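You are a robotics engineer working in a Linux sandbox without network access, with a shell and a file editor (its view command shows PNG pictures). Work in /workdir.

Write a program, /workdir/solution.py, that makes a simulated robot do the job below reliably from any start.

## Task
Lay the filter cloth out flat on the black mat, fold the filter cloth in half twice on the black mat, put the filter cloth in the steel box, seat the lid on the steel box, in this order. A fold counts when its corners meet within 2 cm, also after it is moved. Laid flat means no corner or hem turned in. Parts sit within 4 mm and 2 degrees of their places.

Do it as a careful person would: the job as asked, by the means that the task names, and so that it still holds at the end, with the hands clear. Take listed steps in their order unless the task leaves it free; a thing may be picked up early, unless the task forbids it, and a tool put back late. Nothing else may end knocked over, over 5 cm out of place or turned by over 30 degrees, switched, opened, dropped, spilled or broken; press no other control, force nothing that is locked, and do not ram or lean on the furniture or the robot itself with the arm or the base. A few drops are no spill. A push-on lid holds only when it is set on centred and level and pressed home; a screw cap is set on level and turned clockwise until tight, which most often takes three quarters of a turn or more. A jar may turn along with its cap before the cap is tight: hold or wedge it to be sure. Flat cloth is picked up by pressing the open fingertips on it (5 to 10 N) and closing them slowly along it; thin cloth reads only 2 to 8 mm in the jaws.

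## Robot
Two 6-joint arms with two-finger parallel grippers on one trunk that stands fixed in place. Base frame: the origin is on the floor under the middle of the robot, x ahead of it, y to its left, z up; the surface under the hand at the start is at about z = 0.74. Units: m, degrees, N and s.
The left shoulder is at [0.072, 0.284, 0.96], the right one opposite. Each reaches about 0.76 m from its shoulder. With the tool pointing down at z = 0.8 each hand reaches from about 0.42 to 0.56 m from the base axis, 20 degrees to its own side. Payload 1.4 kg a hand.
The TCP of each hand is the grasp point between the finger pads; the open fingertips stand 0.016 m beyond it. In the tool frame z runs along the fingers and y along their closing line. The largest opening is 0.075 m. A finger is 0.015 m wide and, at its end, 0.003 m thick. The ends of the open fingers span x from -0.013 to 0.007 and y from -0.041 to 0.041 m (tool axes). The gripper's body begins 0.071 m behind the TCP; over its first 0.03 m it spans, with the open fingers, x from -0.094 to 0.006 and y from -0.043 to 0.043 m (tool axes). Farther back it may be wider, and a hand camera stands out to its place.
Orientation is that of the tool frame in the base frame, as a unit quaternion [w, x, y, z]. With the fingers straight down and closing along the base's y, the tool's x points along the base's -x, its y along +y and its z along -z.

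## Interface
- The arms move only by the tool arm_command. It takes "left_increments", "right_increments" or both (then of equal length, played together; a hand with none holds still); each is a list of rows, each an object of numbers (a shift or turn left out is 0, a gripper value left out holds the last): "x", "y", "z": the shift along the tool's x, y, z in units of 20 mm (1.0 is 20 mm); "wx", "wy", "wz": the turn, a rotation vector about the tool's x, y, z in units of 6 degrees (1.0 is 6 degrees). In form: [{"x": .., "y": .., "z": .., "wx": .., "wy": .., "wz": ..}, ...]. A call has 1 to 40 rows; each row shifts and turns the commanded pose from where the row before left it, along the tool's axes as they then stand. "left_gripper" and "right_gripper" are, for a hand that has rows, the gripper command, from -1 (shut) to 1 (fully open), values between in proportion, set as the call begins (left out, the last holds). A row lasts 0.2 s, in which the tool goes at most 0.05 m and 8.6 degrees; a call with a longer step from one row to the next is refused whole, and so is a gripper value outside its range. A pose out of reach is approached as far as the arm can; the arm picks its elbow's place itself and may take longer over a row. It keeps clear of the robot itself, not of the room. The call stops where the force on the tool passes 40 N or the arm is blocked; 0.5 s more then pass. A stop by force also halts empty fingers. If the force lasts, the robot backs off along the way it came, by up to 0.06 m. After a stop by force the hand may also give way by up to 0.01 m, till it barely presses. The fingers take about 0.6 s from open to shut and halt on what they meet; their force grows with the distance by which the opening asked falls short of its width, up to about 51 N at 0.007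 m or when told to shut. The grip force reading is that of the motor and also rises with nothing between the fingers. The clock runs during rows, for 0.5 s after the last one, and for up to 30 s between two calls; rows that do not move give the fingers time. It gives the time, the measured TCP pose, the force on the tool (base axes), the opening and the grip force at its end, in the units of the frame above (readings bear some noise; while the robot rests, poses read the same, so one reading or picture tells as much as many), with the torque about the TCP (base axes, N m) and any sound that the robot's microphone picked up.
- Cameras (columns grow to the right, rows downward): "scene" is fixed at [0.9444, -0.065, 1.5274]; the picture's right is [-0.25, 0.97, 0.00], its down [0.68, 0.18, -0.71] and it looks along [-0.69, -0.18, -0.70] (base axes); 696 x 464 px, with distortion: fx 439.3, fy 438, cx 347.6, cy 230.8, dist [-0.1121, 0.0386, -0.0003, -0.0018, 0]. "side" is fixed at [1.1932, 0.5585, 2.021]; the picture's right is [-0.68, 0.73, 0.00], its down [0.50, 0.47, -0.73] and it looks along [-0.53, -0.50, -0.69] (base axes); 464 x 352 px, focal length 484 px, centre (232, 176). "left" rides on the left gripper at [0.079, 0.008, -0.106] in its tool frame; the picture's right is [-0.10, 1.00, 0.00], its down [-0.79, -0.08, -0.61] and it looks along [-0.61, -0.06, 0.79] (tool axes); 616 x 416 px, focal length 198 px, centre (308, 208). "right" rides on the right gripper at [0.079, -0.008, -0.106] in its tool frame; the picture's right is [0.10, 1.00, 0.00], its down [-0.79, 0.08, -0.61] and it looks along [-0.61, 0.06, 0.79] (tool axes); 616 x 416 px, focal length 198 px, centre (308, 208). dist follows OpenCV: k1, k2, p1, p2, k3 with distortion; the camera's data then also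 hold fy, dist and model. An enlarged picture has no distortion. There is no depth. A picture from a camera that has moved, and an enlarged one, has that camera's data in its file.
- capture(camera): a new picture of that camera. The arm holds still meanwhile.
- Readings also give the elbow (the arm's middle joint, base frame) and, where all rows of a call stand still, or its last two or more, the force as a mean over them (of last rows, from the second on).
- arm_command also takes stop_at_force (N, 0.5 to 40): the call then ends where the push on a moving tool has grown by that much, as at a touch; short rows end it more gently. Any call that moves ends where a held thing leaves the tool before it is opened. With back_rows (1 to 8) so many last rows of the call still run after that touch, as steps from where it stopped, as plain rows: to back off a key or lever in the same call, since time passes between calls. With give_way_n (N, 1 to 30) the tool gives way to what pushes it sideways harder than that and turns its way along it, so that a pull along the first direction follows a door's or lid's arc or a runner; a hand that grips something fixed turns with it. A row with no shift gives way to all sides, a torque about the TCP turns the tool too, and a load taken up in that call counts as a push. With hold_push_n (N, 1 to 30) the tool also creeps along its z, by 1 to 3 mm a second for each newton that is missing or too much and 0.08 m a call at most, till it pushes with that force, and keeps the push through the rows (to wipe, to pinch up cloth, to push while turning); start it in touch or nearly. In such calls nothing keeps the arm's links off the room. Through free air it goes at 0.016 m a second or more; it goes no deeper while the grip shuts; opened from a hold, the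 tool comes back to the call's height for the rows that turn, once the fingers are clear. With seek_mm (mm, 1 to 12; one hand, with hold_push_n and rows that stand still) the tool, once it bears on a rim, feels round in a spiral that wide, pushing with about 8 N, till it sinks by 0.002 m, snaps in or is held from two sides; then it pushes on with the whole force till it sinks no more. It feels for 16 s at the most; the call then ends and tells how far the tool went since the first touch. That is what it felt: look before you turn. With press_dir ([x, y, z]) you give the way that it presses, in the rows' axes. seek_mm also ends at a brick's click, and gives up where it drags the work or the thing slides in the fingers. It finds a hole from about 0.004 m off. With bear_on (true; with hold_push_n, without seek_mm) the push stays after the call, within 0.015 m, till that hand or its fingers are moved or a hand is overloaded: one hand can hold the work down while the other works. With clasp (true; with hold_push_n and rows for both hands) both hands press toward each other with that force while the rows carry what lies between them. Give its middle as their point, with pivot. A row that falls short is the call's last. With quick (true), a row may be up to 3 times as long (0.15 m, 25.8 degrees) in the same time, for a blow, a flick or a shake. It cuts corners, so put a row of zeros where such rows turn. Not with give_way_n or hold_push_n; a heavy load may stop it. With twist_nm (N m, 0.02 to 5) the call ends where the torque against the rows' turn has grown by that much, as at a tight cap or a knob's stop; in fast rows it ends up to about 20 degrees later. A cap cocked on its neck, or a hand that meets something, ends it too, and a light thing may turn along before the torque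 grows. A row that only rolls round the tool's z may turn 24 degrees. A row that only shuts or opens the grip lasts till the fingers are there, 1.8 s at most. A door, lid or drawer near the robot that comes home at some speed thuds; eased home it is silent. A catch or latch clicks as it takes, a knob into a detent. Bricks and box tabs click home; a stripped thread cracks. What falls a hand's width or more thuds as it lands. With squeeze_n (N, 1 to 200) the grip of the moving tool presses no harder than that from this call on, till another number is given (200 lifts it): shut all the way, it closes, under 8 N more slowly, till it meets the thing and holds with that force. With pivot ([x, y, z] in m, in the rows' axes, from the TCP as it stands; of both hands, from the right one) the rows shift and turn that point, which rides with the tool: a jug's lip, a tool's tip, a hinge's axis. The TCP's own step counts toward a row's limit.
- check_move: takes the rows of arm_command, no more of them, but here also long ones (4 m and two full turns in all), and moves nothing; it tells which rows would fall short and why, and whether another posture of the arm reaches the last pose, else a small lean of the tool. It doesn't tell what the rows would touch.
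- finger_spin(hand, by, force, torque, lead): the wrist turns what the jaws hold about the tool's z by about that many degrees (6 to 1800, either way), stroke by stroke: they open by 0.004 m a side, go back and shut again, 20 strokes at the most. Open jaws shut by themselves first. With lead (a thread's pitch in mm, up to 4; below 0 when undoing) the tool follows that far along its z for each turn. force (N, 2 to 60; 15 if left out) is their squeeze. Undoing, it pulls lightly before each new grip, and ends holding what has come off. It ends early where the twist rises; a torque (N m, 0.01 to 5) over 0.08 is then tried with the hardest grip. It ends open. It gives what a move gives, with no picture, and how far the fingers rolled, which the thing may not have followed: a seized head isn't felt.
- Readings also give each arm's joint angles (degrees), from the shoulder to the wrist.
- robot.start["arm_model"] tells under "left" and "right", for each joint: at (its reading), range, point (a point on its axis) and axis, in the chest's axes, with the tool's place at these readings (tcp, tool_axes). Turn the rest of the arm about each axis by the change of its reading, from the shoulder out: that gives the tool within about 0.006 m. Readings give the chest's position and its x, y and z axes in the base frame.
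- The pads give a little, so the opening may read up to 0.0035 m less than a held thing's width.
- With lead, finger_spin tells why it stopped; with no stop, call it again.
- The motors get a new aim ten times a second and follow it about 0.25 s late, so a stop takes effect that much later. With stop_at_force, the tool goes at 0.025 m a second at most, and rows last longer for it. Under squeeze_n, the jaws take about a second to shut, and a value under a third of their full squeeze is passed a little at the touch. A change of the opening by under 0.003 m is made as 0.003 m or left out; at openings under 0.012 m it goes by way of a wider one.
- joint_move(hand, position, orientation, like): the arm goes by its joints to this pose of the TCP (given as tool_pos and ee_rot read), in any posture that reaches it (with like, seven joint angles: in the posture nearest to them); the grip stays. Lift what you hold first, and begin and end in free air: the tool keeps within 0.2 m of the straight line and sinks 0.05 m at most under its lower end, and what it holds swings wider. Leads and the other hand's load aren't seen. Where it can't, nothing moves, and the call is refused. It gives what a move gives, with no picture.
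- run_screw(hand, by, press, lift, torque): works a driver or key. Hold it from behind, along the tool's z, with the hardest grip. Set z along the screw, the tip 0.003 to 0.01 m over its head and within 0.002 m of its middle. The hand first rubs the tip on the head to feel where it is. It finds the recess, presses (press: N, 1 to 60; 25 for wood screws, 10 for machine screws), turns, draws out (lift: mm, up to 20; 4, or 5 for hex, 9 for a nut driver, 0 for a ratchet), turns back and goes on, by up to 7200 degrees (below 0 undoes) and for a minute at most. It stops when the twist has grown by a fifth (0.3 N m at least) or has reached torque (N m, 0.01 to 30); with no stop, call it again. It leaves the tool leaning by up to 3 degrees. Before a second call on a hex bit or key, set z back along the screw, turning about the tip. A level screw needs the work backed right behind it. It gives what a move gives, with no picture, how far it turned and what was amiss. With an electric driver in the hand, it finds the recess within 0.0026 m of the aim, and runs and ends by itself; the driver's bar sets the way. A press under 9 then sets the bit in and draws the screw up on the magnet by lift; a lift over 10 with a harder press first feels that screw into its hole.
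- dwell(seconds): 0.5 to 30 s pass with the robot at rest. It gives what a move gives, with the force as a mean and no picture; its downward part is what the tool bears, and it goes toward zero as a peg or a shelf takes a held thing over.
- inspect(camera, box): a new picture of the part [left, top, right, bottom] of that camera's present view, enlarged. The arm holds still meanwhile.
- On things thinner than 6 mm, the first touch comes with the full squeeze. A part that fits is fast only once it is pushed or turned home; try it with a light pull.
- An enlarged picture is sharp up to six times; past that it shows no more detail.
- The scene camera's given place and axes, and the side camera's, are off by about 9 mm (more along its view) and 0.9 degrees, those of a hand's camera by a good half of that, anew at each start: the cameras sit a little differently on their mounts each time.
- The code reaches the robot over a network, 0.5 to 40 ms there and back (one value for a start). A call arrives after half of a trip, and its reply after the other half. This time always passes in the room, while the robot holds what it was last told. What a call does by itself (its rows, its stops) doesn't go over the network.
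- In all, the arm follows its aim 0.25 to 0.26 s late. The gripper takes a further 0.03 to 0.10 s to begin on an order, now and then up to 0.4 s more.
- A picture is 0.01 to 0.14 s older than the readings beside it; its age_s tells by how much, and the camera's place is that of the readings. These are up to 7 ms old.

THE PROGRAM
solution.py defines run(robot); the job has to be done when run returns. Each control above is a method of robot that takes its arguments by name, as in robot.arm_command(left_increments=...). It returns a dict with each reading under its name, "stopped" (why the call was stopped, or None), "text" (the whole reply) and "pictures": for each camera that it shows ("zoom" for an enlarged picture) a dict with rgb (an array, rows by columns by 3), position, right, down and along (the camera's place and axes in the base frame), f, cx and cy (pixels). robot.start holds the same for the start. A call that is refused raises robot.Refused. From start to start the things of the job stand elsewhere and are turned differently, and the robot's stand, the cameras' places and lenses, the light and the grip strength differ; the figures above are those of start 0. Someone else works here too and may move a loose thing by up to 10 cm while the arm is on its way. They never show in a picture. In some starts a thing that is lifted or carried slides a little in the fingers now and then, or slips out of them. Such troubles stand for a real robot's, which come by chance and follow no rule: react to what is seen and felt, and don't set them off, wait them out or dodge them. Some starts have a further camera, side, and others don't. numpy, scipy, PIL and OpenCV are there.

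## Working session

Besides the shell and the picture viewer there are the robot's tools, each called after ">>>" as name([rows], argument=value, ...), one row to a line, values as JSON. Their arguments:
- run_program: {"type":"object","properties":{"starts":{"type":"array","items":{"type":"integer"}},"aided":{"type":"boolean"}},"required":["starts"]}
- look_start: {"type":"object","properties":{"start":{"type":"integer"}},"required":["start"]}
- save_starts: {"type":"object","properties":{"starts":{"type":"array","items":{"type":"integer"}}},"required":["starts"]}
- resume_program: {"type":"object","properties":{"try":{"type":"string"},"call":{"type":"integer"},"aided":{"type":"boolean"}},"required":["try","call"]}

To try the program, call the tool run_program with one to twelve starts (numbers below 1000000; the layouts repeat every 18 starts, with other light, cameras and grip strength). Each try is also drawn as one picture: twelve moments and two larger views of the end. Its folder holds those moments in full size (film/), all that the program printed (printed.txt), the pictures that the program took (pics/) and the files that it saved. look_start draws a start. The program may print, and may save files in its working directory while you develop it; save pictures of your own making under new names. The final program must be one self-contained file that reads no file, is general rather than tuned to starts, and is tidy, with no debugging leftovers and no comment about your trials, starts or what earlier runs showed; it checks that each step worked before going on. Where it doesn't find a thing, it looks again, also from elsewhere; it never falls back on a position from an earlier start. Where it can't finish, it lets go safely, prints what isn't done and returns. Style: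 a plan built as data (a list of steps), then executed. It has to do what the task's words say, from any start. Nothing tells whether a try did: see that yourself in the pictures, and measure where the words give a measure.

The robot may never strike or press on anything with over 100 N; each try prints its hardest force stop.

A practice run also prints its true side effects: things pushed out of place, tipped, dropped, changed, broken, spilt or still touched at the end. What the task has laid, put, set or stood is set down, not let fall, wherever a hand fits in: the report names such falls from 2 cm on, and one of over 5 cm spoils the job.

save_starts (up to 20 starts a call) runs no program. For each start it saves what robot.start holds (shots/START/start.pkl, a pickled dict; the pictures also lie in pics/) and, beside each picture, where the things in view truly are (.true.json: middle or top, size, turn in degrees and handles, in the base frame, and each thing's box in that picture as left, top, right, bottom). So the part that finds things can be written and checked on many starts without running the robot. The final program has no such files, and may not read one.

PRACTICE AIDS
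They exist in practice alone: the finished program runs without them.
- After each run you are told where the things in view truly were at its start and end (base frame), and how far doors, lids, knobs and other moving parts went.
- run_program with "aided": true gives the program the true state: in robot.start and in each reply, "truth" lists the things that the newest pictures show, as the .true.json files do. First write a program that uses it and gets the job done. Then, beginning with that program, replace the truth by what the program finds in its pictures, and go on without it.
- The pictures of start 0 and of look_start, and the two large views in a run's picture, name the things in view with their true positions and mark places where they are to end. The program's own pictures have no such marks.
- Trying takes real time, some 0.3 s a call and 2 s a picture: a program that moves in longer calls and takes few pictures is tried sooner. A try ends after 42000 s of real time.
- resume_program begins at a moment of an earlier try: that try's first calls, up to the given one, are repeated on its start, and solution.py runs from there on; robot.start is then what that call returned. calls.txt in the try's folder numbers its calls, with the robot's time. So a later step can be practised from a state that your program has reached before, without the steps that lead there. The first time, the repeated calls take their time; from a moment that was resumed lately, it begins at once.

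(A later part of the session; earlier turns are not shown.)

```bash
cd /workdir && cat src/h_cloth_steps.py
```

```text
# ---------------------------------------------------------------- spreading

LAYING = ((0.3, 0.295, 85, -35), (0.2, 0.19, 70, -5), (0.11, 0.09, 45, 20), (0.05, 0.035, 20, 40), (0, 0.014, 0, 50))


class Site:
    """Where the cloth is to lie: its middle, and the way that leads from its near hem to its far one."""

    def __init__(self, middle, ahead):
        self.middle, self.ahead, self.left = np.array(middle), direction(ahead), left_of(direction(ahead))

    def xy(self, ahead, left=0.0):
        return self.middle + ahead * self.ahead + left * self.left


def choose_site(rig):
    near = max(-0.2, rig.left.foot[0] / 2 + rig.right.foot[0] / 2 + 0.245)
    return Site((near + CLOTH_SIDE / 2, 0.025), 0.0)


class Hold:
    """A corner in the jaws, and how the hand must turn to lay the cloth ahead of it on the site."""

    def __init__(self, scoop, toward, site):
        self.scoop, self.hand, self.hem = scoop, scoop.hand, scoop.hem(toward)
        self.yaw = heading(toward) - self.hem + wrap(heading(-side_of(self.hand) * site.left) - heading(toward))
        self.flips = direction(heading(scoop.bisector) + self.yaw) @ site.ahead < 0

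    def joints(self, tip, share, steep, bend, guess):
        """For the cloth turned so far to the site, falling away ahead so steeply and bent so at the fingertips."""
        over, bend = (np.pi - steep, -bend) if self.flips else (steep, bend)
        yaw = share * self.yaw
        return self.hand.reach(tip, self.scoop.carrying(self.hem, yaw, over, bend), guess,
                               np.r_[direction(self.hem + yaw), 0])

    def strain(self, site):
        """How far the wrist would fall short of keeping the hem untwisted."""
        lying = self.scoop.facing + self.yaw - self.flips * side_of(self.hand) * np.pi / 2
        hanging = lying + side_of(self.hand) * np.pi / 4
        rolls = [facing - self.hand.outward(site.xy(ahead, side_of(self.hand) * 0.14))
                 for facing, ahead in ((hanging, 0.2), (lying, -0.15))]
        return sum((max(abs(roll) - rad(112), 0) / rad(60)) ** 2 for roll in rolls)


def best_pair(rig, site, corners, limit):
    """The cheapest scoops of two corners, by the left hand and the right, that keep the arms apart."""
    choices = [[(s.cost + min(Hold(s, other.xy - corner.xy, site).strain(site), 2.5), s)
                for s in scoop_options(hand, corner)]
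               for hand, corner, other in zip(rig.hands, corners, corners[::-1])]
    pairs = sorted(((a + b, s, t) for a, s in choices[0] for b, t in choices[1]), key=lambda pair: pair[0])
    return next(((cost, [s, t]) for cost, s, t in pairs if cost < limit and gap_between(s.balls, t.balls) > 0.03),
                (np.inf, None))


def shunning(corner, shunned):
    return sum(cost for xy, cost in shunned if norm(corner.xy - xy) < 0.03)


def choose_hem(rig, site, outline, shunned):
    """Scoops for the two pointed places of the outline that most likely span a whole hem."""
    def corner_cost(corner):
        return min(corner.doubt, 12) / 4 + min(corner.blunt / 0.012, 1) + shunning(corner, shunned)

    pairs = [(corner_cost(a) + corner_cost(b) + abs(norm(a.xy - b.xy) - CLOTH_SIDE + 0.01) / 0.04
              + min(outline.bulge(a.xy, b.xy) / 0.03, 2), a, b)
             for a, b in permutations(outline.corners, 2)
             if norm(a.xy - b.xy) > 0.18 and unit(a.xy - b.xy) @ site.left > -0.35]
    best = (np.inf, None)
    for cost, *corners in sorted(pairs, key=lambda pair: pair[0]):
        extra, scoops = best_pair(rig, site, corners, 2 * (best[0] - cost)) if cost < best[0] else (0, None)
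        if scoops:
            best = (cost + extra / 2, scoops)
    note('hem cost', float(best[0]))
    return best[1]


def choose_corner(rig, outline, shunned):
    """A scoop, by the left hand if it can, of the place of the outline that is most likely a corner."""
    options = [(min(corner.doubt, 30) / 3 + scoop.cost + 4 * (hand is rig.right) + 2 * shunning(corner, shunned), scoop)
               for corner in outline.corners for hand in rig.hands for scoop in scoop_options(hand, corner)[:1]]
    return [min(options, key=lambda option: option[0])[1]] if options else None


def trail_out(rig, site, hand):
    """Hang the cloth by one corner and trail it over the mat, which brings its other corners out."""
    side = side_of(hand)
    start, end = site.xy(0.14, 0.02 - 0.17 * side), site.xy(-0.11, 0.03 + 0.16 * side)
    facing = hand.outward(site.middle)
    rise = [upright(hand, at((hand.tip[:2] + start) / 2, 0.28)), upright(hand, at(start, 0.46), facing)]
    fall = [upright(hand, at(start + share * (end - start), height), facing)
            for share, height in ((0.14, 0.39), (0.8, 0.09), (1, 0.012))]
    if rig.line({hand: rise}, speed=0.25) and rig.line({hand: fall}, speed=0.18):
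        let_go(rig, [hand], 0.03)


def hang_and_lay(rig, site, scoops):
    """Lift the cloth by two places, draw it taut, and lay it out by drawing it toward the robot."""
    left, right = rig.hands
    holds = [Hold(s, t.xy - s.xy, site) for s, t in (scoops, scoops[::-1])]
    middle, across = (left.tip + right.tip)[:2] / 2, (left.tip - right.tip)[:2]
    swing, span = wrap(heading(site.left) - heading(across)), norm(across)
    front = 0.01 - CLOTH_SIDE / 2
    top = site.xy(front + 0.34)

    def lead(stops, **options):
        routes = {hand: [hand.q] for hand in rig.hands}
        for xy, width, height, share, steep, bend in stops:
            way = direction(heading(across) + share * swing)
            for hold in holds:
                tip = at(xy + side_of(hold.hand) * width / 2 * way, height)
                routes[hold.hand].append(hold.joints(tip, share, steep(hold), bend(hold), routes[hold.hand][-1]))
        if not rig.line({hand: route[1:] for hand, route in routes.items()}, **options):
            raise Failed('a corner was lost on the way')

    def rising(share):
        return (lambda hold: np.pi / 2 * (2 - share if hold.flips else share),
                lambda hold: (1 - share) * np.pi / 2 * (-1 if hold.flips else 1) - share * rad(45))

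    def fixed(steep, bend):
        return lambda hold: rad(steep), lambda hold: rad(bend)

    lead([(middle + share ** 2 * (top - middle), max(0.96 * span, share * 0.2), 0.02 + 0.32 * share ** 0.7, share,
           *rising(share ** 0.6)) for share in (0.1, 0.25, 0.5, 0.75, 1)], speed=0.22)
    for _ in range(8):
        span = norm(left.tip - right.tip)
        lead([(top, span + 0.03, 0.34, 1, *rising(1))], speed=0.05)
        if norm(left.tip - right.tip) < span + 0.018:
            break
    span = norm(left.tip - right.tip)
    note('taut', float(span), 'flips', [h.flips for h in holds], [round(np.degrees(h.yaw)) for h in holds])
    aside = np.array([max(-0.13 - site.xy(front)[0], 0.02), 0.035]) * (span > CLOTH_SIDE + 0.035)
    lead([(site.xy(front + ahead) + aside * (1 - ahead / 0.3), span + 0.008, height, 1, *fixed(steep, bend))
          for ahead, height, steep, bend in LAYING], speed=0.16)
    stage('laid', scoops)


def flaw(outline, site):
    """How far the outline is from the whole square lying on the mat; under 1, no corner or hem is turned in."""
    quad = outline.quad(site.ahead)
    if quad is None:
        return np.inf
    sides = [(a.xy, b.xy) for a, b in zip(quad, quad[1:] + quad[:1])]
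    note('quad', 'sides', np.array([norm(a - b) for a, b in sides]), 'bulge', np.array([outline.bulge(a, b, 0.03) for a, b in sides]), 'blunt', np.array([c.blunt for c in quad]), 'angle', [round(np.degrees(c.angle)) for c in quad])
    return max([(1 - outline.area / CLOTH_SIDE ** 2) / 0.04]
               + [max(c.blunt / 0.009, (np.abs(c.xy) - MAT_HALF).max() / 0.008) for c in quad]
               + [max((CLOTH_SIDE - norm(a - b)) / 0.016, outline.bulge(a, b, 0.03) / 0.012) for a, b in sides])


def lies_flat(job):
    return flaw(job.cloth, job.site) < min(0.8 + 0.1 * job.tries[spread_cloth], 1.5)


def spread_cloth(job):
    """One round of spreading: lay the cloth out by a hem or, where none shows, trail it out by a corner."""
    rig, site, outline = job.rig, job.site, job.cloth
    if not len(outline.points):
        raise Failed('the cloth is not in view')
    heap = outline.area < 0.035 and np.ptp(outline.points, axis=0).max() < 0.27 or outline.middle[1] > 0.2
    stuck = job.lays >= 3 and outline.area < 0.9 * CLOTH_SIDE ** 2
    scoops = (not heap and not stuck and choose_hem(rig, site, outline, job.shunned)
              or choose_corner(rig, outline, job.shunned))
    if not scoops or job.misses >= 3:
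        hand, job.shunned, job.lays, job.misses = pinch_anywhere(rig, outline), [], 0, 0
        return hand and trail_out(rig, site, hand)
    made = take(rig, scoops, 0.035)
    if not made:
        job.shunned, job.misses = job.shunned + [(scoop.xy, 3.0) for scoop in scoops], job.misses + 1
    elif len(made) == 2:
        job.shunned, job.lays, job.misses = [], job.lays + 1, 0
        hang_and_lay(rig, site, made)
        job.shunned = [(hand.tip[:2], 1.0) for hand in rig.hands]
        let_go(rig, rig.hands)
    else:
        trail_out(rig, site, made[0].hand)
        job.shunned, job.lays, job.misses = [], 0, 0


# ---------------------------------------------------------------- folding

End = namedtuple('End', 'xy inward')
TRAILING = ((0.215, 0.178, 0), (0.165, 0.15, 5), (0.11, 0.105, 20), (0.06, 0.055, 35), (0.025, 0.025, 45), (0, 0.012, 50))


def line_ends(job, along, layers):
    """The two ends of the printed line that halves the cloth and runs about that way, the one behind first."""
    middle, _, angle = cv2.minAreaRect(np.float32(job.cloth.points))
    along = direction(heading(along) + wrap(rad(angle) - heading(along), np.pi / 2))
    half = np.ptp(job.cloth.points @ along) / 2
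    places = [printed_line(job.views, middle - half * way, way, (0.02, 0.06), (2 * layers - 1) * LAYER, 0.025)
              for way in (along, -along)]
    if any(xy is None for xy in places):
        raise Failed('the line to fold on does not show')
    along = unit(places[1] - places[0])
    return [End(job.cloth.crossing(xy, along), way) for xy, way in zip(places, (along, -along))]


class Line:
    """The cloth's fold line, drawn taut between two hands."""

    def __init__(self, grips):
        self.grips = grips
        self.middle, across = (grips[0].pinch + grips[1].pinch) / 2, grips[0].pinch - grips[1].pinch
        self.span, self.heading = norm(across), heading(across)

    def routes(self, stops, way):
        """Joint angles for stops (middle, height, share of the turn, trailing angle) that leave the line square to way."""
        turned = wrap(heading(way) + np.pi / 2 - self.heading, np.pi)
        routes = {grip.hand: [grip.q] for grip in self.grips}
        for xy, height, share, trailing in stops:
            along = direction(self.heading + share * turned)
            for grip, side in zip(self.grips, (1, -1)):
                axes = tipped(way, rad(trailing)) @ about_z(share * turned) @ grip.leaning(1)
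                tip = at(xy + side * self.span / 2 * along, height)
                routes[grip.hand].append(grip.hand.reach(tip, axes, routes[grip.hand][-1]))
        return {hand: route[1:] for hand, route in routes.items()}

    def lead(self, rig, stops, way, speed):
        if not rig.line(self.routes(stops, way), speed) or min(grip.hand.width for grip in self.grips) < HOLDING:
            raise Failed('the cloth was lost on the way')

    def hang(self, rig, xy, height, way):
        """Lift the line until both halves hang from it, bring it over this place and draw it taut."""
        self.lead(rig, [(self.middle + share * (xy - self.middle), rise * height, share, 0)
                        for share, rise in ((0, 0.4), (0.1, 0.8), (0.4, 1), (1, 1))], way, 0.16)
        self.span += 0.02
        self.lead(rig, [(xy, height, 1, 0)], way, 0.05)
        note('  span', np.array([self.span - 0.02, norm(self.grips[0].hand.tip - self.grips[1].hand.tip)]))
        self.span = norm(self.grips[0].hand.tip - self.grips[1].hand.tip) + 0.004
        stage('hanging', self.grips, 0.17)

    def trail(self, rig, end, way, path):
        """Draw the hanging cloth that way and down, until it lies behind the line."""
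        self.lead(rig, [(end - back * way, height, 1, trailing) for back, height, trailing in path], way, 0.12)
        stage('laid', self.grips, 0.17)

    def fold(self, rig, middle, way):
        end = middle + CLOTH_SIDE / 4 * way
        self.hang(rig, end - TRAILING[0][0] * way, TRAILING[0][1], way)
        self.trail(rig, end, way, TRAILING[1:])


def take_line(rig, ends, layers, kind, swing=0, facing=0.0):
    """Take the line by these ends, with the left hand and the right."""
    plans = [(s.cost + t.cost + max(0.03 - gap_between(s.balls, t.balls), 0) / 0.005
              + wrap(s.facing - facing) ** 2 + wrap(t.facing - facing) ** 2, s, t)
             for s in scoop_options(rig.left, ends[0], layers, (0,), (swing,), kind)
             for t in scoop_options(rig.right, ends[1], layers, (0,), (swing,), kind)]
    grips = plans and take(rig, list(min(plans, key=lambda plan: plan[0])[1:]), 0.015)
    if not grips:
        raise Failed('the cloth cannot be taken')
    return Line(grips)


def fold_once(job):
    rig, site = job.rig, job.site
    ends = line_ends(job, -site.left, 1)
    if VARIANT['first'] == 'pinch':
        line = take_line(rig, ends, 1, LinePinch, 90, -np.pi / 2)
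    else:
        line = take_line(rig, ends, 1, LineScoop)
    line.fold(rig, np.maximum(site.xy(-0.02, 0.01), -0.025), direction(rad(-115)))
    let_go(rig, rig.hands)


def fold_again(job):
    rig, site = job.rig, job.site
    job.line = line = take_line(rig, line_ends(job, direction(rad(-110)), 2), 2, LineScoop)
    line.fold(rig, site.xy(-0.02, -0.04), -site.ahead)
    job.held = {hand: hand.q.copy() for hand in rig.hands}
    if VARIANT['regrip']:
        let_go(rig, rig.hands)


def has_shape(outline, short, long):
    """Whether the outline fills a rectangle with these sides; a flap that is off makes it wider or leaves it gaps."""
    if not len(outline.points):
        return False
    sides = sorted(cv2.minAreaRect(np.float32(outline.points))[1])
    note('shape', np.array(sides), 'fill', outline.area / (short * long))
    return sides[0] < short + VARIANT['wide'] and sides[1] < long + VARIANT['long'] and outline.area > VARIANT['fill'] * short * long


def folded_once(job):
    return has_shape(job.cloth, CLOTH_SIDE / 2, CLOTH_SIDE) and job.cloth.quad(job.site.ahead) is not None


def folded_twice(job):
    return has_shape(job.cloth, CLOTH_SIDE / 2, CLOTH_SIDE / 2)
```

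```bash
cd /workdir && cat src/d_motion.py
```

```text
# ---------------------------------------------------------------- motion

JOINT_SIGNS = {'left': np.array([-1, 1, 1, 1, 1, 1]), 'right': np.array([1, 1, 1, 1, -1, -1])}
JOINT_STIFFNESS = np.array([80., 80, 80, 10, 10, 10])
JOINT_EASE = np.array([1, 1, 1, 0.5, 0.3, 0.3])
OPEN = 0.075
ROW_TIME = 0.2
GRIPPER_BALLS = np.array([[-0.044, 0, -0.12, 0.04], [-0.066, 0, -0.085, 0.045], [-0.022, 0, -0.085, 0.045],
                          [0.04, 0, -0.105, 0.014], [0.085, 0, -0.112, 0.021], [-0.02, 0, -0.045, 0.032],
                          [-0.008, 0, -0.015, 0.02], [-0.003, 0, 0.005, 0.012]])
PLATE = np.array([[-0.09, -0.432, 0.795], [0.161, 0.432, 0.858]])
PLATE_MARGINS = np.array([0.017, 0.015, 0.017, 0.017, 0.034, 0.035, 0.015, 0.016, 0.038, 0.038, 0.048])
ARM_GAP = 0.02


def grip_axes(facing, tilt=0.0, tilt_heading=None):
    """Tool axes with the camera looking along facing, and the fingers tilted toward tilt_heading."""
    toward = facing if tilt_heading is None else tilt_heading
    return turn(-tilt * np.r_[left_of(direction(toward)), 0]) @ about_z(facing) @ FINGERS_DOWN


def gap_between(balls, others):
    return (norm(balls[:, None, :3] - others[:, :3], axis=2) - balls[:, 3:] - others[:, 3]).min()


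def tip_jacobian(q):
    def tip(angles):
        tcp, axes = chain(angles)[3:]
        return tcp + axes @ TCP_TO_TIP
    return np.array([(tip(q + 1e-4 * e) - tip(q)) / 1e-4 for e in np.eye(6)]).T


class Hand:
    """One arm, addressed by the true pose of the point between its fingertips."""

    def __init__(self, name, survey, start, obstacles):
        self.name, self.survey, self.obstacles = name, survey, obstacles
        self.read(start)
        self.aim = self.q.copy()
        self.goal = self.q.copy()
        self.load, self.support, self.burden = np.zeros(6), np.zeros(6), 0.0
        self.opening, self.astray = OPEN, False

    def read(self, reply):
        angles = np.array(reply[self.name + '_joint angles'])[[0, 1, 3, 4, 5, 6]]
        self.q = rad(angles - [0, 0, 0, 0, 90, 0]) * JOINT_SIGNS[self.name]
        self.width = reply[self.name + '_grip_width']
        self.force = self.survey.stand()[1] @ reply[self.name + '_wrist_force']

    @property
    def foot(self):
        return self.survey.foot_pose(self.name)[0]

    def pose(self, q=None):
        tcp, axes = self.survey.tool_pose(self.name, self.q if q is None else q)
        return tcp + axes @ TCP_TO_TIP, axes

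    @property
    def tip(self):
        return self.pose()[0]

    def joints(self, tip, axes):
        return self.survey.joints_for(self.name, tip - axes @ TCP_TO_TIP, axes)

    def crowding(self, q):
        """How far each part of the hand intrudes on the room kept round the robot, the table and the things on it."""
        balls = self.balls(q)[-11:]
        shift, swing = self.survey.stand()
        centres = (balls[:, :3] - shift) @ swing
        gaps = [norm(centres - np.clip(centres, *PLATE), axis=1) - balls[:, 3] - PLATE_MARGINS,
                norm(balls[3:, :2] - self.foot[:2], axis=1) - balls[3:, 3] - 0.07,
                balls[:-3, 2] - balls[:-3, 3] - MAT_Z - 0.015]
        gaps += [thing.gaps(balls[:-2]) - 0.013 for thing in self.obstacles.values()]
        return np.maximum(-np.concatenate(gaps), 0)

    def can_take(self, q, intrusion=0.0):
        return joint_room(q) > rad(2) and self.crowding(q).max() <= intrusion

    def reach(self, tip, axes, guess=None, hinge=None):
        """Joint angles that put the fingertips there, the axes turned as little as need be, and that about the hinge."""
        def misfit(q):
            place, actual = self.pose(q)
            error = turn_vector(actual @ axes.T)
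            error = error if hinge is None else error - 0.7 * (error @ hinge) * hinge
            return np.r_[(place - tip) / 0.0005, error / rad(10), self.crowding(q) / 0.001]

        low, high = JOINT_LOW + rad(2), JOINT_HIGH - rad(2)
        q = self.joints(tip, axes)
        guess = q if guess is None else guess
        if self.can_take(q) and abs(q[5] - guess[5]) < np.pi:
            return q
        return least_squares(misfit, np.clip(guess, low + 0.01, high - 0.01), bounds=(low, high), ftol=1e-3,
                             max_nfev=60).x

    def shifted(self, q, tip):
        """Joint angles near these that bring the fingertips to this place nearby."""
        for _ in range(3):
            slopes = self.survey.foot_pose(self.name)[1] @ tip_jacobian(q) * JOINT_EASE
            step = slopes.T @ np.linalg.solve(slopes @ slopes.T + 1e-4 * np.eye(3), tip - self.pose(q)[0])
            q = np.clip(q + JOINT_EASE * step, JOINT_LOW - rad(2), JOINT_HIGH + rad(2))
        return q

    def outward(self, xy):
        return heading(np.asarray(xy)[:2] - self.foot[:2])

    def balls(self, q=None):
        """Balls (x, y, z, radius) that cover the arm; the last eight are the hand."""
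        q = (self.q if q is None else q) + self.survey.x[self.survey.part[self.name]][:6]
        elbow, joint, wrist, tcp, axes = chain(q)
        motor = wrist + 0.055 * np.cross(about_z(q[0])[:, 1], unit(joint - wrist))
        centres = np.vstack([np.linspace(0 * elbow, elbow, 6), np.linspace(elbow, joint, 6), wrist, motor,
                             tcp + GRIPPER_BALLS[:, :3] @ axes.T])
        foot, lean = self.survey.foot_pose(self.name)
        return np.c_[foot + centres @ lean.T, np.r_[np.full(14, 0.042), GRIPPER_BALLS[:, 3]]]

    def fingers(self, q, opening):
        """Balls that cover the fingers at this opening."""
        tip, axes = self.pose(q)
        return np.array([np.r_[tip + axes @ [x, side * (opening / 2 + y), z], radius] for side in (1, -1)
                         for x, y, z, radius in ((0, 0, -0.006, 0.008), (-0.004, 0.002, -0.024, 0.012),
                                                 (-0.01, 0.004, -0.045, 0.018))])

    def bearing(self, force, q=None):
        """The joint offsets with which the fingertips exert this force."""
        return tip_jacobian(self.q if q is None else q).T @ (self.survey.stand()[1].T @ force) / JOINT_STIFFNESS

    def aims_along(self, path, load):
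        """Joint aims that make the sticking joints follow the path, bear the hand's burden and end with this load."""
        usual = stiction(self.q)
        lead = np.clip(self.aim - self.q - self.load - self.support, -1.8 * usual, 1.8 * usual)
        ways = first_ways = np.sign(lead)
        surplus = np.maximum(np.abs(lead) - usual, -rad(0.15)) * (np.abs(lead) > 0.6 * usual) * (not self.load.any())
        driven, last, aims = np.zeros(6, bool), self.q, []
        for k, q in enumerate(path):
            moves, presses = np.abs(q - last) > rad(0.1), np.abs(load) > 0.5 * usual
            ways = np.where(presses, np.sign(load), np.where(moves, np.sign(q - last), ways))
            driven, last = driven | moves | presses, np.where(moves, q, last)
            kept = (ways == first_ways) * (np.abs(q - self.q) < rad(15)) * ~presses
            lead = lead + driven * np.clip(ways * (stiction(q) + kept * surplus) - lead, -rad(1.6), rad(1.6))
            share = min((k + 1) / max(len(path) - 1, 1), 1)
            self.support = self.bearing(self.burden * UP, q) if self.burden else np.zeros(6)
            aims.append(q + lead + self.support + self.load + share * (load - self.load))
        return aims


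def row_between(before, after):
    """The row that leads from one set of joint angles to another."""
    (tcp, axes), (next_tcp, next_axes) = chain(before)[3:], chain(after)[3:]
    numbers = np.r_[axes.T @ (next_tcp - tcp) / 0.02, turn_vector(axes.T @ next_axes) / rad(6)]
    return dict(zip(('x', 'y', 'z', 'wx', 'wy', 'wz'), numbers.tolist()))


def row_length(before, after):
    """That row's share of the longest step allowed."""
    numbers = list(row_between(before, after).values())
    return max(norm(numbers[:3]) * 0.02 / 0.049, norm(numbers[3:]) * 6 / 8.4)


def short_steps(before, after):
    """The way between two sets of joint angles for each hand, cut into steps that a row can make."""
    parts = int(np.ceil(max(row_length(a, b) for a, b in zip(before, after))))
    if parts <= 1:
        return [after]
    stops = np.linspace(before, after, parts + 1)
    return [step for a, b in zip(stops, stops[1:]) for step in short_steps(a, b)]


def paced(path):
    """The path (steps by hands by joints), slowed where it is fast and eased in and out."""
    lengths = np.array([max(max(row_length(a, b) for a, b in zip(before, after)), np.abs(after - before).max() / rad(13))
                        for before, after in zip(path, path[1:])])
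    gone = np.cumsum(lengths) - lengths / 2
    allowed = np.minimum(np.sqrt(0.04 + np.minimum(0.5 * gone, 0.22 * (lengths.sum() - gone))), 0.86)
    times = np.r_[0, np.cumsum(np.maximum(lengths / allowed, 1))]
    return interp1d(times, path, axis=0)(np.linspace(0, times[-1], int(np.ceil(times[-1] - 0.01)) + 1))


class Rig:
    """Both arms and all cameras."""

    def __init__(self, robot, survey):
        self.robot, self.survey, self.obstacles, self.time = robot, survey, {}, 0.0
        self.left, self.right = self.hands = [Hand(name, survey, robot.start, self.obstacles) for name in HANDS]

    def other(self, hand):
        return self.right if hand is self.left else self.left

    def hidden(self, view):
        """Where the robot may stand between the camera and the table."""
        mask = np.uint8(~view.clear_of_gripper())
        shift, swing = self.survey.stand()
        plate = np.array([[x, y, z] for x in np.linspace(*PLATE[:, 0], 3) for y in np.linspace(*PLATE[:, 1], 9)
                          for z in PLATE[:, 2]]) @ swing.T + shift
        plate = plate[(plate - view.place) @ view.axes[:, 2] > 0.05]
        if len(plate):
            cv2.fillConvexPoly(mask, cv2.convexHull(np.int32(view.project(plate))), 1)
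        for hand in self.hands:
            for ball in hand.balls()[:0 if hand.name == view.camera else None]:
                depth = (ball[:3] - view.place) @ view.axes[:, 2]
                if depth > 0.1:
                    radius = (ball[3] + 0.022) * view.focal[0] * norm(ball[:3] - view.place) / depth ** 2
                    cv2.circle(mask, tuple(int(n) for n in view.project(ball[:3])), int(radius), 1, -1)
        return mask > 0

    def read(self, reply):
        for hand in self.hands:
            hand.read(reply)
        self.time = reply['time_s']
        return reply

    def anchor(self, hand):
        """Make the pose where the hand is its commanded pose, which is unknown after a row fell short."""
        q = hand.q.copy()
        tcp, axes = chain(q)[3:]
        angles = np.degrees(q * JOINT_SIGNS[hand.name]) + [0, 0, 0, 0, 90, 0]
        with suppress(self.robot.Refused):
            self.read(self.robot.joint_move(hand=hand.name, position=(self.survey.foot[hand.name] + tcp).tolist(),
                                            orientation=np.roll(Rotation.from_matrix(axes).as_quat(), 1).tolist(),
                                            like=np.insert(angles, 2, 0).tolist()))
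            hand.aim, hand.astray = q, False
        note('anchor', hand.name, not hand.astray)

    def command(self, steps, **arguments):
        """One call that leads the hands' aims through these steps; its reply, and the number of rows that ran."""
        for hand, aims in steps.items():
            arguments[hand.name + '_increments'] = [row_between(a, b) for a, b in zip([hand.aim] + aims, aims)]
        reply = self.read(self.robot.arm_command(**arguments))
        short = dict(re.findall(r'(\w+) hand out of reach.*?row (\d+)', reply['text'])) if len(steps) == 2 else {}
        count = min([len(aims)] + [int(row) for row in short.values()])
        for hand, aims in steps.items():
            hand.aim, hand.astray = aims[count - 1], hand.astray or hand.name in short
            if reply['stopped']:
                hand.aim, hand.goal, hand.astray = hand.q.copy(), hand.q.copy(), False
                hand.load, hand.support = np.zeros(6), np.zeros(6)
            if hand.astray and hand.tip[2] > MAT_Z + 0.025:
                self.anchor(hand)
        return reply, count

    def set_jaws(self, openings):
        for hand, opening in openings.items():
            hand.opening = opening
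        return {hand.name + '_gripper': float(2 * opening / OPEN - 1) for hand, opening in openings.items()}

    def play(self, paths, openings=None, loads=None, **options):
        """Run joint paths of equal length; False if the robot stopped short of their end."""
        hands, aims = list(paths), []
        path = paced(np.stack([[hand.q] + list(paths[hand]) for hand in hands], 1))
        for k, hand in enumerate(hands):
            load = (loads or {}).get(hand, np.zeros(6))
            aims.append(hand.aims_along(list(path[1:, k]) + [path[-1, k]], load))
            hand.goal, hand.load = path[-1, k], load
        steps = [np.array([hand.aim for hand in hands])]
        for step in np.stack(aims, 1):
            steps += short_steps(steps[-1], step)
        steps, jaws, setbacks = steps[1:], self.set_jaws(openings or {}), 0
        while steps:
            chunk = (short_steps(np.array([hand.aim for hand in hands]), steps[0]) + steps[1:])
            reply, count = self.command({hand: [step[k] for step in chunk[:40]] for k, hand in enumerate(hands)},
                                        **jaws, **options)
            setbacks += count < len(chunk[:40])
            if reply['stopped'] or 'meet the other arm' in reply['text'] or setbacks > 3:
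                return False
            steps, jaws = chunk[count:], {}
        return True

    def skirt(self, before, after, depth=3):
        """The step from one set of joint angles to the next, with more stops where it would cut close by something."""
        middle = {hand: (before[hand] + q) / 2 for hand, q in after.items()}
        cutting = [hand for hand, q in middle.items() if hand.crowding(q).max() > 0.007]
        if not cutting or not depth:
            return [after]
        for hand in cutting:
            place = (hand.pose(before[hand])[0] + hand.pose(after[hand])[0]) / 2
            middle[hand] = hand.reach(place, hand.pose(middle[hand])[1], middle[hand])
        if any(hand.crowding(middle[hand]).max() > 0.007 for hand in cutting):
            return [after]
        return self.skirt(before, middle, depth - 1) + self.skirt(middle, after, depth - 1)

    def trace(self, routes, speed, rows=1, arcs=False):
        """Joint paths that lead the fingertips in step through lists of joint angles, straight or round the shoulder."""
        steps = [{hand: hand.q for hand in routes}]
        stops = {hand: [(hand.pose(q)[0], q) for q in [hand.q] + route] for hand, route in routes.items()}
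        for k in range(len(next(iter(routes.values())))):
            legs = {hand: stop[k] + stop[k + 1] for hand, stop in stops.items()}
            count = max(max(norm(end - tip) / (speed * ROW_TIME), np.abs(end_q - q).max() / rad(12))
                        for tip, q, end, end_q in legs.values())
            for share in np.linspace(0, 1, max(int(np.ceil(count)), rows) + 1)[1:]:
                step = {}
                for hand, (tip, q, end, end_q) in legs.items():
                    place = tip + share * (end - tip)
                    if arcs:
                        radii = norm(np.array([tip, end])[:, :2] - hand.foot[:2], axis=1)
                        place[:2] = hand.foot[:2] + np.interp(share, [0, 1], radii) * direction(hand.outward(place))
                    step[hand] = hand.shifted(q + share * (end_q - q), place)
                    if share < 1 and hand.crowding(step[hand]).max() > 0.003:
                        step[hand] = hand.reach(place, hand.pose(step[hand])[1], step[hand])
                steps += self.skirt(steps[-1], step)
        return {hand: [step[hand] for step in steps[1:]] for hand in routes}

    def line(self, routes, speed=0.2, rows=1, **extras):
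        return self.play(self.trace(routes, speed, rows), **extras)

    def swing(self, goals, **extras):
        """Go to these joint angles by the shortest way."""
        count = int(max(np.abs(q - hand.q).max() / rad(12) for hand, q in goals.items())) + 2
        return self.play({hand: np.linspace(hand.q, q, count)[1:] for hand, q in goals.items()}, **extras)

    def travel(self, goals, **extras):
        """Go through free air to these joint angles, one hand waiting for the other where they would meet."""
        paths = self.trace({hand: [q] for hand, q in goals.items()}, 0.25, arcs=True)
        count = len(next(iter(paths.values())))
        balls = [[hand.balls(q) for q in [hand.q] + paths.get(hand, [hand.q] * count)] for hand in self.hands]

        def steps(wait):
            return np.clip(np.arange(count + abs(wait) + 1)[:, None] - np.maximum([wait, -wait], 0), 0, count)

        def gap(wait):
            return min(gap_between(balls[0][i], balls[1][j]) for i, j in steps(wait))

        wait = max((0, -count // 2, count // 2, -count, count), key=lambda wait: min(gap(wait), ARM_GAP))
        return self.play({hand: [([hand.q] + paths[hand])[k] for k in ks[1:]]
                          for hand, ks in zip(self.hands, steps(wait).T) if hand in goals}, **extras)

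    def settle(self, hands, within=0.003, tries=2):
        """Nudge the joints until the fingertips rest where they were last sent."""
        for _ in range(tries):
            astray = [hand for hand in hands if norm(hand.tip - hand.pose(hand.goal)[0]) > within]
            if astray:
                self.play({hand: [hand.goal] for hand in astray})

    def grip(self, openings, rows=2, **options):
        """Set the fingers' openings while the arms keep their aim."""
        self.command({hand: [hand.aim] * rows for hand in openings}, **self.set_jaws(openings), **options)

    def rest(self, seconds):
        self.read(self.robot.dwell(seconds=seconds))

    def look(self, camera):
        """A new picture; that of a hand camera is fitted to the mat."""
        for pause in (0, 1.0):
            if pause:
                self.rest(pause)
            view = self.survey.view(camera, self.robot.capture(camera=camera)['pictures'][camera])
            view.registered = camera not in HANDS or self.survey.register(view)
            if view.registered:
                break
        view.hidden = self.hidden(view)
        return view

    def glance(self, hand):
        """A new picture of a hand's camera, placed by the arm's readings alone."""
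        return self.survey.view(hand.name, self.robot.capture(camera=hand.name)['pictures'][hand.name])

    def zoom(self, view, points, margin=0.0):
        """An enlarged picture, from where the view was taken, of the part round these points."""
        spots = np.array([point + margin * np.array([x, y, 0]) for point in points for x in (-1, 1) for y in (-1, 1)])
        pixels, size = view.project(spots), np.array(view.rgb.shape[1::-1])
        span = size * np.clip((np.ptp(pixels, axis=0) / size).max(), 1 / 6, 1)
        corner = np.clip((pixels.min(0) + pixels.max(0) - span) / 2, 0, size - span)
        box = [int(n) for n in np.r_[corner, corner + span]]
        close = self.survey.view(view.camera, self.robot.inspect(camera=view.camera, box=box)['pictures']['zoom'])
        close.place, close.axes = view.place, view.axes
        close.hidden = self.hidden(close)
        return close

    def fixed_views(self, points, margin=0.0):
        """Enlarged pictures of these points from the cameras that stand in the room."""
        return [self.zoom(self.survey.view(*start), points, margin) for start in self.survey.fixed.items()]

    def close_views(self, hands, points, margin):
        """Enlarged pictures of these points from the cameras in the room and those of these hands."""
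        return self.fixed_views(points, margin) + [self.zoom(self.look(hand.name), points, margin) for hand in hands]
```

```bash
cd /workdir && cat src/a_geometry.py src/e_setup.py src/i_box.py src/y_job.py src/z_run.py
```

```text
"""Spread a filter cloth on the mat, fold it twice, box it and seat the lid.

Lengths are in metres and angles in radians. Places are held in the mat frame:
the origin is on the floor under the mat's middle, x points to the wall, y to the left.
"""
import re
from collections import Counter, namedtuple
from contextlib import suppress
from functools import cached_property
from itertools import permutations

import cv2
import numpy as np
from scipy.interpolate import interp1d
from scipy.ndimage import gaussian_filter1d, map_coordinates, minimum_filter1d
from scipy.optimize import least_squares
from scipy.spatial.transform import Rotation

rad = np.radians
norm = np.linalg.norm

MAT_Z = 0.742
MAT_HALF = np.array([0.215, 0.200])
TABLE_SIDES = np.array([0.364, 0.455, 0.245, 0.465])
SIDE_NORMALS = np.array([[1., 0, 0], [0, 1, 0], [-1, 0, 0], [0, -1, 0]])
UP = np.array([0., 0, 1])


class Failed(Exception):
    """A step cannot be finished."""


# ---------------------------------------------------------------- geometry

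def turn(vector):
    return cv2.Rodrigues(np.asarray(vector, float))[0]


def turn_vector(matrix):
    return Rotation.from_matrix(matrix).as_rotvec()


def about_z(angle):
    return turn([0, 0, angle])


def unit(vector):
    vector = np.asarray(vector, float)
    return vector / np.maximum(norm(vector, axis=-1, keepdims=True), 1e-12)


def heading(vector):
    return np.arctan2(vector[1], vector[0])


def direction(angle):
    return np.array([np.cos(angle), np.sin(angle)])


def left_of(vector):
    return np.stack([-vector[..., 1], vector[..., 0]], -1)


def wrap(angle, period=2 * np.pi):
    return (angle + period / 2) % period - period / 2


def at(xy, height=0.0):
    """The point at this height over the mat's surface."""
    return np.array([xy[0], xy[1], MAT_Z + height])


class Square:
    """A square block: its middle, the heading of one side, half its side, and the height and slope of its top."""

    def __init__(self, middle, yaw, half, height=0.0, slope=(0.0, 0.0)):
        self.middle, self.yaw, self.half, self.height = np.array(middle[:2]), wrap(yaw, np.pi / 2), half, height
        self.slope = np.array(slope)

    def top(self, xy):
        """The points of its top's plane over these places."""
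        return np.concatenate([xy, MAT_Z + self.height + (xy - self.middle) @ self.slope[:, None]], -1)

    def local(self, points):
        return (np.asarray(points)[..., :2] - self.middle) @ about_z(self.yaw)[:2, :2]

    def corners(self):
        return self.middle + self.half * np.array([[1, 1], [-1, 1], [-1, -1], [1, -1]]) @ about_z(-self.yaw)[:2, :2]

    def outside(self, points):
        """How far the points lie outside the square, seen from above; negative inside."""
        beyond = np.abs(self.local(points)) - self.half
        return norm(np.maximum(beyond, 0), axis=-1) + np.minimum(beyond.max(-1), 0)

    def gaps(self, balls):
        """How far each ball (x, y, z, radius) is from the walls."""
        return np.hypot(self.outside(balls), np.maximum(balls[:, 2] - MAT_Z - self.height, 0)) - balls[:, 3]


# ---------------------------------------------------------------- arm kinematics

SHOULDER_OFFSET, UPPER_ARM, FOREARM, FOREARM_BEND, WRIST_LINK = 0.02, 0.264, 0.25224, rad(13.76), 0.074
WRIST_TO_TCP = np.array([0.044, 0, 0.1663])
TCP_TO_TIP = np.array([-0.001, 0, 0.0185])
FINGERS_DOWN = np.diag([-1., 1, -1])
JOINT_LOW = rad([-140, -80, 26, -84, -80, -113])
JOINT_HIGH = rad([140, 112, 168, 84, 80, 113])


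def chain(q):
    """Elbow, wrist pitch joint, wrist centre, TCP and tool axes, from the arm's foot."""
    swing = about_z(q[0])
    elbow = np.array([SHOULDER_OFFSET + UPPER_ARM * np.sin(q[1]), 0, UPPER_ARM * np.cos(q[1])])
    slope = q[1] + q[2] - FOREARM_BEND
    joint = elbow + FOREARM * np.array([np.sin(slope), 0, np.cos(slope)])
    pitch = swing @ turn([0, q[1] + q[2] + q[3] - np.pi, 0])
    axes = pitch @ turn([q[4], 0, 0]) @ about_z(q[5]) @ FINGERS_DOWN
    wrist = swing @ joint - WRIST_LINK * pitch[:, 2]
    return swing @ elbow, swing @ joint, wrist, wrist + axes @ WRIST_TO_TCP, axes


def solve_chain(tcp, axes):
    """Joint angles for a TCP pose; the elbow angle goes negative where it is too far."""
    wrist = tcp - axes @ WRIST_TO_TCP
    swing = heading(wrist)
    local = about_z(-swing) @ axes @ FINGERS_DOWN
    pitch = np.arctan2(local[0, 2], local[2, 2])
    side = -np.arcsin(np.clip(local[1, 2], -1, 1))
    roll = np.arctan2(local[1, 0], local[1, 1])
    out = np.hypot(*wrist[:2]) + WRIST_LINK * np.sin(pitch) - SHOULDER_OFFSET
    high = wrist[2] + WRIST_LINK * np.cos(pitch)
    cosine = (out ** 2 + high ** 2 - UPPER_ARM ** 2 - FOREARM ** 2) / (2 * UPPER_ARM * FOREARM)
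    bend = np.arccos(np.clip(cosine, -1, 1))
    lift = np.arctan2(out, high) - np.arctan2(FOREARM * np.sin(bend), UPPER_ARM + FOREARM * np.cos(bend))
    elbow = bend + FOREARM_BEND - max(cosine - 1, 0)
    return np.array([swing, lift, elbow, pitch + np.pi - lift - elbow, side, roll])


def stiction(q):
    """How far each joint trails its aim; the shoulder's friction grows with its load."""
    return rad([0.44, max(0.85 + 0.9 * np.sin(q[1]), 0.6), 1.1, 1.25, 1.05, 0.95])


def joint_room(q):
    """The smallest distance of any joint from the end of its working range."""
    return min((q - JOINT_LOW).min(), (JOINT_HIGH - q).min())


# ---------------------------------------------------------------- getting ready

def start_survey(robot):
    """Find the mat and fit the fixed cameras to it."""
    pictures = dict(robot.start['pictures'])
    fixed = [name for name in ('scene', 'side') if name in pictures]
    for camera in fixed * 3:
        view = View(camera, pictures[camera])
        mat = find_mat(view)
        if mat is not None:
            break
        pictures[camera] = robot.capture(camera=camera)['pictures'][camera]
    else:
        raise Failed('the mat is not in view')
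    survey = Survey(robot.start, *mat)
    survey.white[camera] = view.white
    for camera in fixed:
        view = survey.view(camera, pictures[camera])
        measure_white(view)
        survey.register(view)
        measure_white(view)
        survey.white[camera] = view.white
        survey.fixed[camera] = pictures[camera]
    return survey


def survey_poses(hand):
    """Poses high over the table from which the hand's camera sees the sides of the mat."""
    middle = hand.outward((0, 0))
    inward = -1 if hand.name == 'left' else 1
    poses = []
    for swing, reach, height, tilt, roll in ((-18, 0.33, 0.27, 8, 25), (-12, 0.42, 0.20, 12, -20),
                                             (-25, 0.47, 0.16, 20, 60), (-22, 0.40, 0.25, 42, 0)):
        way = middle + inward * rad(swing)
        poses.append(hand.reach(at(hand.foot[:2] + reach * direction(way), height),
                                grip_axes(way + inward * rad(roll), rad(tilt), way)))
    return poses


def learn_arms(rig):
    """Show each hand's camera the mat from several poses."""
    views = {hand: [] for hand in rig.hands}
    for poses in zip(*[survey_poses(hand) for hand in rig.hands]):
        rig.swing(dict(zip(rig.hands, poses)))
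        for hand in rig.hands:
            view = rig.look(hand.name)
            if view.registered and measure_white(view):
                rig.survey.white[hand.name] = view.white
            views[hand].append(view)
    for hand in rig.hands:
        rig.survey.register_fingers(hand.name, views[hand])


# ---------------------------------------------------------------- into the box

BOX_TRAILING = ((0.145, 0.172, 0), (0.115, 0.15, 5), (0.065, 0.112, 15), (0.02, 0.065, 25), (0.003, 0.03, 25), (0, 0.018, 20))


def box_cloth(job):
    """Take the folded cloth by the ends of its fold, and trail it into the box."""
    rig, box, line = job.rig, job.box, job.line
    way = direction(np.pi + box.yaw)
    if VARIANT['regrip'] == 1:
        poses = {hand: hand.pose(q) for hand, q in job.held.items()}
        rig.travel({hand: hand.reach(tip - 0.05 * axes[:, 2] + 0.02 * UP, axes, job.held[hand]) for hand, (tip, axes) in poses.items()}, openings=dict.fromkeys(rig.hands, 0.03))
        rig.line({hand: [hand.reach(tip - back * axes[:, 2] - 0.004 * UP, axes, job.held[hand]) for back in (0.02, -0.003)] for hand, (tip, axes) in poses.items()}, speed=0.06)
        rig.settle(rig.hands)
        stage('regrip', line.grips)
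        rig.grip(dict.fromkeys(rig.hands, 0.0), rows=7, squeeze_n=30)
        stage('held', line.grips)
    elif VARIANT['regrip'] == 2:
        points = job.cloth.points
        back = np.percentile(points @ way, 90) - 0.009
        middle = job.cloth.middle + (back - job.cloth.middle @ way) * way
        ends = [End(job.cloth.crossing(middle - 0.08 * inward, inward), inward) for inward in (left_of(way), -left_of(way))]
        line = take_line(rig, ends, 4, Scoop)
    if VARIANT['regrip'] < 2:
        line.middle = (rig.left.tip + rig.right.tip)[:2] / 2
        line.span -= 0.004
    end = box.middle + 0.075 * way
    line.hang(rig, end - BOX_TRAILING[0][0] * way, 0.235, way)
    line.trail(rig, end, way, BOX_TRAILING)
    let_go(rig, rig.hands, 0.016)
    rig.line({hand: [upright(hand, np.r_[hand.tip[:2], MAT_Z + 0.13])] for hand in rig.hands})


def boxed(job):
    """Whether the cloth shows in the box's opening, and nowhere outside it."""
    grid = Grid(job.box.middle - 0.2, job.box.middle + 0.2, 0.002)
    beyond = job.box.outside(grid.xy)
    shown = [grid.draw(view, cloth_pixels(view) & ~view.hidden, MAT_Z + BOX_RIM) > 0.5 for view in job.views]
    inside, outside = ([(cloth & part).sum() * grid.step ** 2 for cloth in shown] for part in (beyond < 0, beyond > 0.005))
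    note('boxed', np.array(inside) * 10, np.array(outside) * 10)
    return max(inside) > 0.008 and sorted(outside)[-2] < 0.0004


# ---------------------------------------------------------------- the job

TIME_LIMIT = 1800
MAT_FOCUS, STEEL_FOCUS = np.array([-0.02, 0.04]), np.array([0.05, -0.3])
VANTAGES = np.array([[0.0, -0.12], [0.05, -0.3], [0.2, -0.2], [-0.1, -0.35]])


class Job:
    """The robot, and the things as they were last seen."""

    def __init__(self, rig):
        self.rig, self.site, self.tries = rig, choose_site(rig), Counter()
        self.cloth = self.box = self.lid = self.carried = self.line = None
        self.views, self.shunned, self.lays, self.misses = [], [], 0, 0

    def track(self, views):
        """Follow the lid and the box in these views, search for them where they have moved, and keep clear of them."""
        lid, box = self.lid, self.box
        self.lid = lid = lid and lid.half and fit_lid(views, lid) or find_lid(views) or lid
        if lid and lid.height < BOX_RIM:
            self.box = box = box and fit_box(hide(views, lid), box) or find_box(views, lid) or box
        if lid and box:
            self.rig.obstacles.update(box=Square(box.middle, box.yaw, BOX_HALF + 0.0015, BOX_RIM),
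                                      lid=Square(lid.middle, lid.yaw, LID_HALF, lid.height),
                                      knob=Square(lid.middle, 0.0, KNOB_RADIUS, lid.height + KNOB_TOP))
            stage_things(self)

    def look(self, focus):
        """Stand back, and see the things with all cameras, closely round the focus."""
        rig = self.rig
        rig.travel({hand: watch_pose(hand, focus) for hand in rig.hands})
        hands = [rig.look(hand.name) for hand in rig.hands]
        steel = rig.fixed_views([at(STEEL_FOCUS)], 0.28)
        self.views = hands + (steel if focus is STEEL_FOCUS else rig.fixed_views([at(focus)], 0.25))
        self.cloth = cloth_outline(self.views)
        stage(f'area {self.cloth.area:.4f}')
        self.track(steel + hands)


def steel_found(job):
    return job.box is not None and job.lid is not None


def find_steel(job):
    """Look closely for the box and the lid, each time from elsewhere."""
    rig, place = job.rig, VANTAGES[job.tries[find_steel] % len(VANTAGES)]
    rig.travel({hand: watch_pose(hand, place) for hand in rig.hands})
    job.track(rig.close_views(rig.hands, [at(STEEL_FOCUS)], 0.28))


Step = namedtuple('Step', 'name act check focus tries fall_back')
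PLAN = (
    Step('find the box and the lid', find_steel, steel_found, np.array([-0.06, 0.2]), 5, 0),
    Step('make room for the cloth', park_lid, lid_aside, np.array([-0.06, 0.2]), 4, 0),
    Step('lay the cloth out flat', spread_cloth, lies_flat, MAT_FOCUS, 30, 0),
    Step('fold the cloth in half', fold_once, folded_once, MAT_FOCUS, 8, 1),
    Step('fold the cloth in half again', fold_again, folded_twice, MAT_FOCUS, 6, 2),
    Step('put the cloth in the box', box_cloth, boxed, STEEL_FOCUS, 5, 3),
    Step('seat the lid on the box', seat_lid, seated, STEEL_FOCUS, 8, 0),
)


def free_hands(job):
    """Set down whatever the hands still hold."""
    rig, carried, job.carried = job.rig, job.carried, None
    if carried and carried.hand.opening == 0 and carried.held():
        with suppress(Failed):
            carried.set_down(rig, parking_place(job))
    if carried and carried.hand.opening == 0:
        leave_knob(rig)
    put_down(rig)


def execute(job, plan):
    """Try each step until its check holds, going back where earlier work has come undone; the steps left."""
    done = 0
    while done < len(plan):
        step = plan[done]
        if step.check(job):
            done += 1
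        elif step.fall_back and not plan[done - 1].check(job):
            done -= step.fall_back
        elif job.tries[step.act] >= step.tries or job.rig.time > TIME_LIMIT:
            break
        else:
            job.tries[step.act] += 1
            note('####', step.name, job.tries[step.act])
            try:
                step.act(job)
            except (Failed, job.rig.robot.Refused) as trouble:
                print(f'{step.name}: {trouble}')
            free_hands(job)
            job.look(step.focus)
    return plan[done:]


def run(robot):
    left = PLAN
    try:
        rig = Rig(robot, start_survey(robot))
        learn_arms(rig)
        left = execute(Job(rig), PLAN)
    except (Failed, robot.Refused) as trouble:
        print(trouble)
    print('Not done: ' + '; '.join(step.name for step in left) if left else 'Done.')
```

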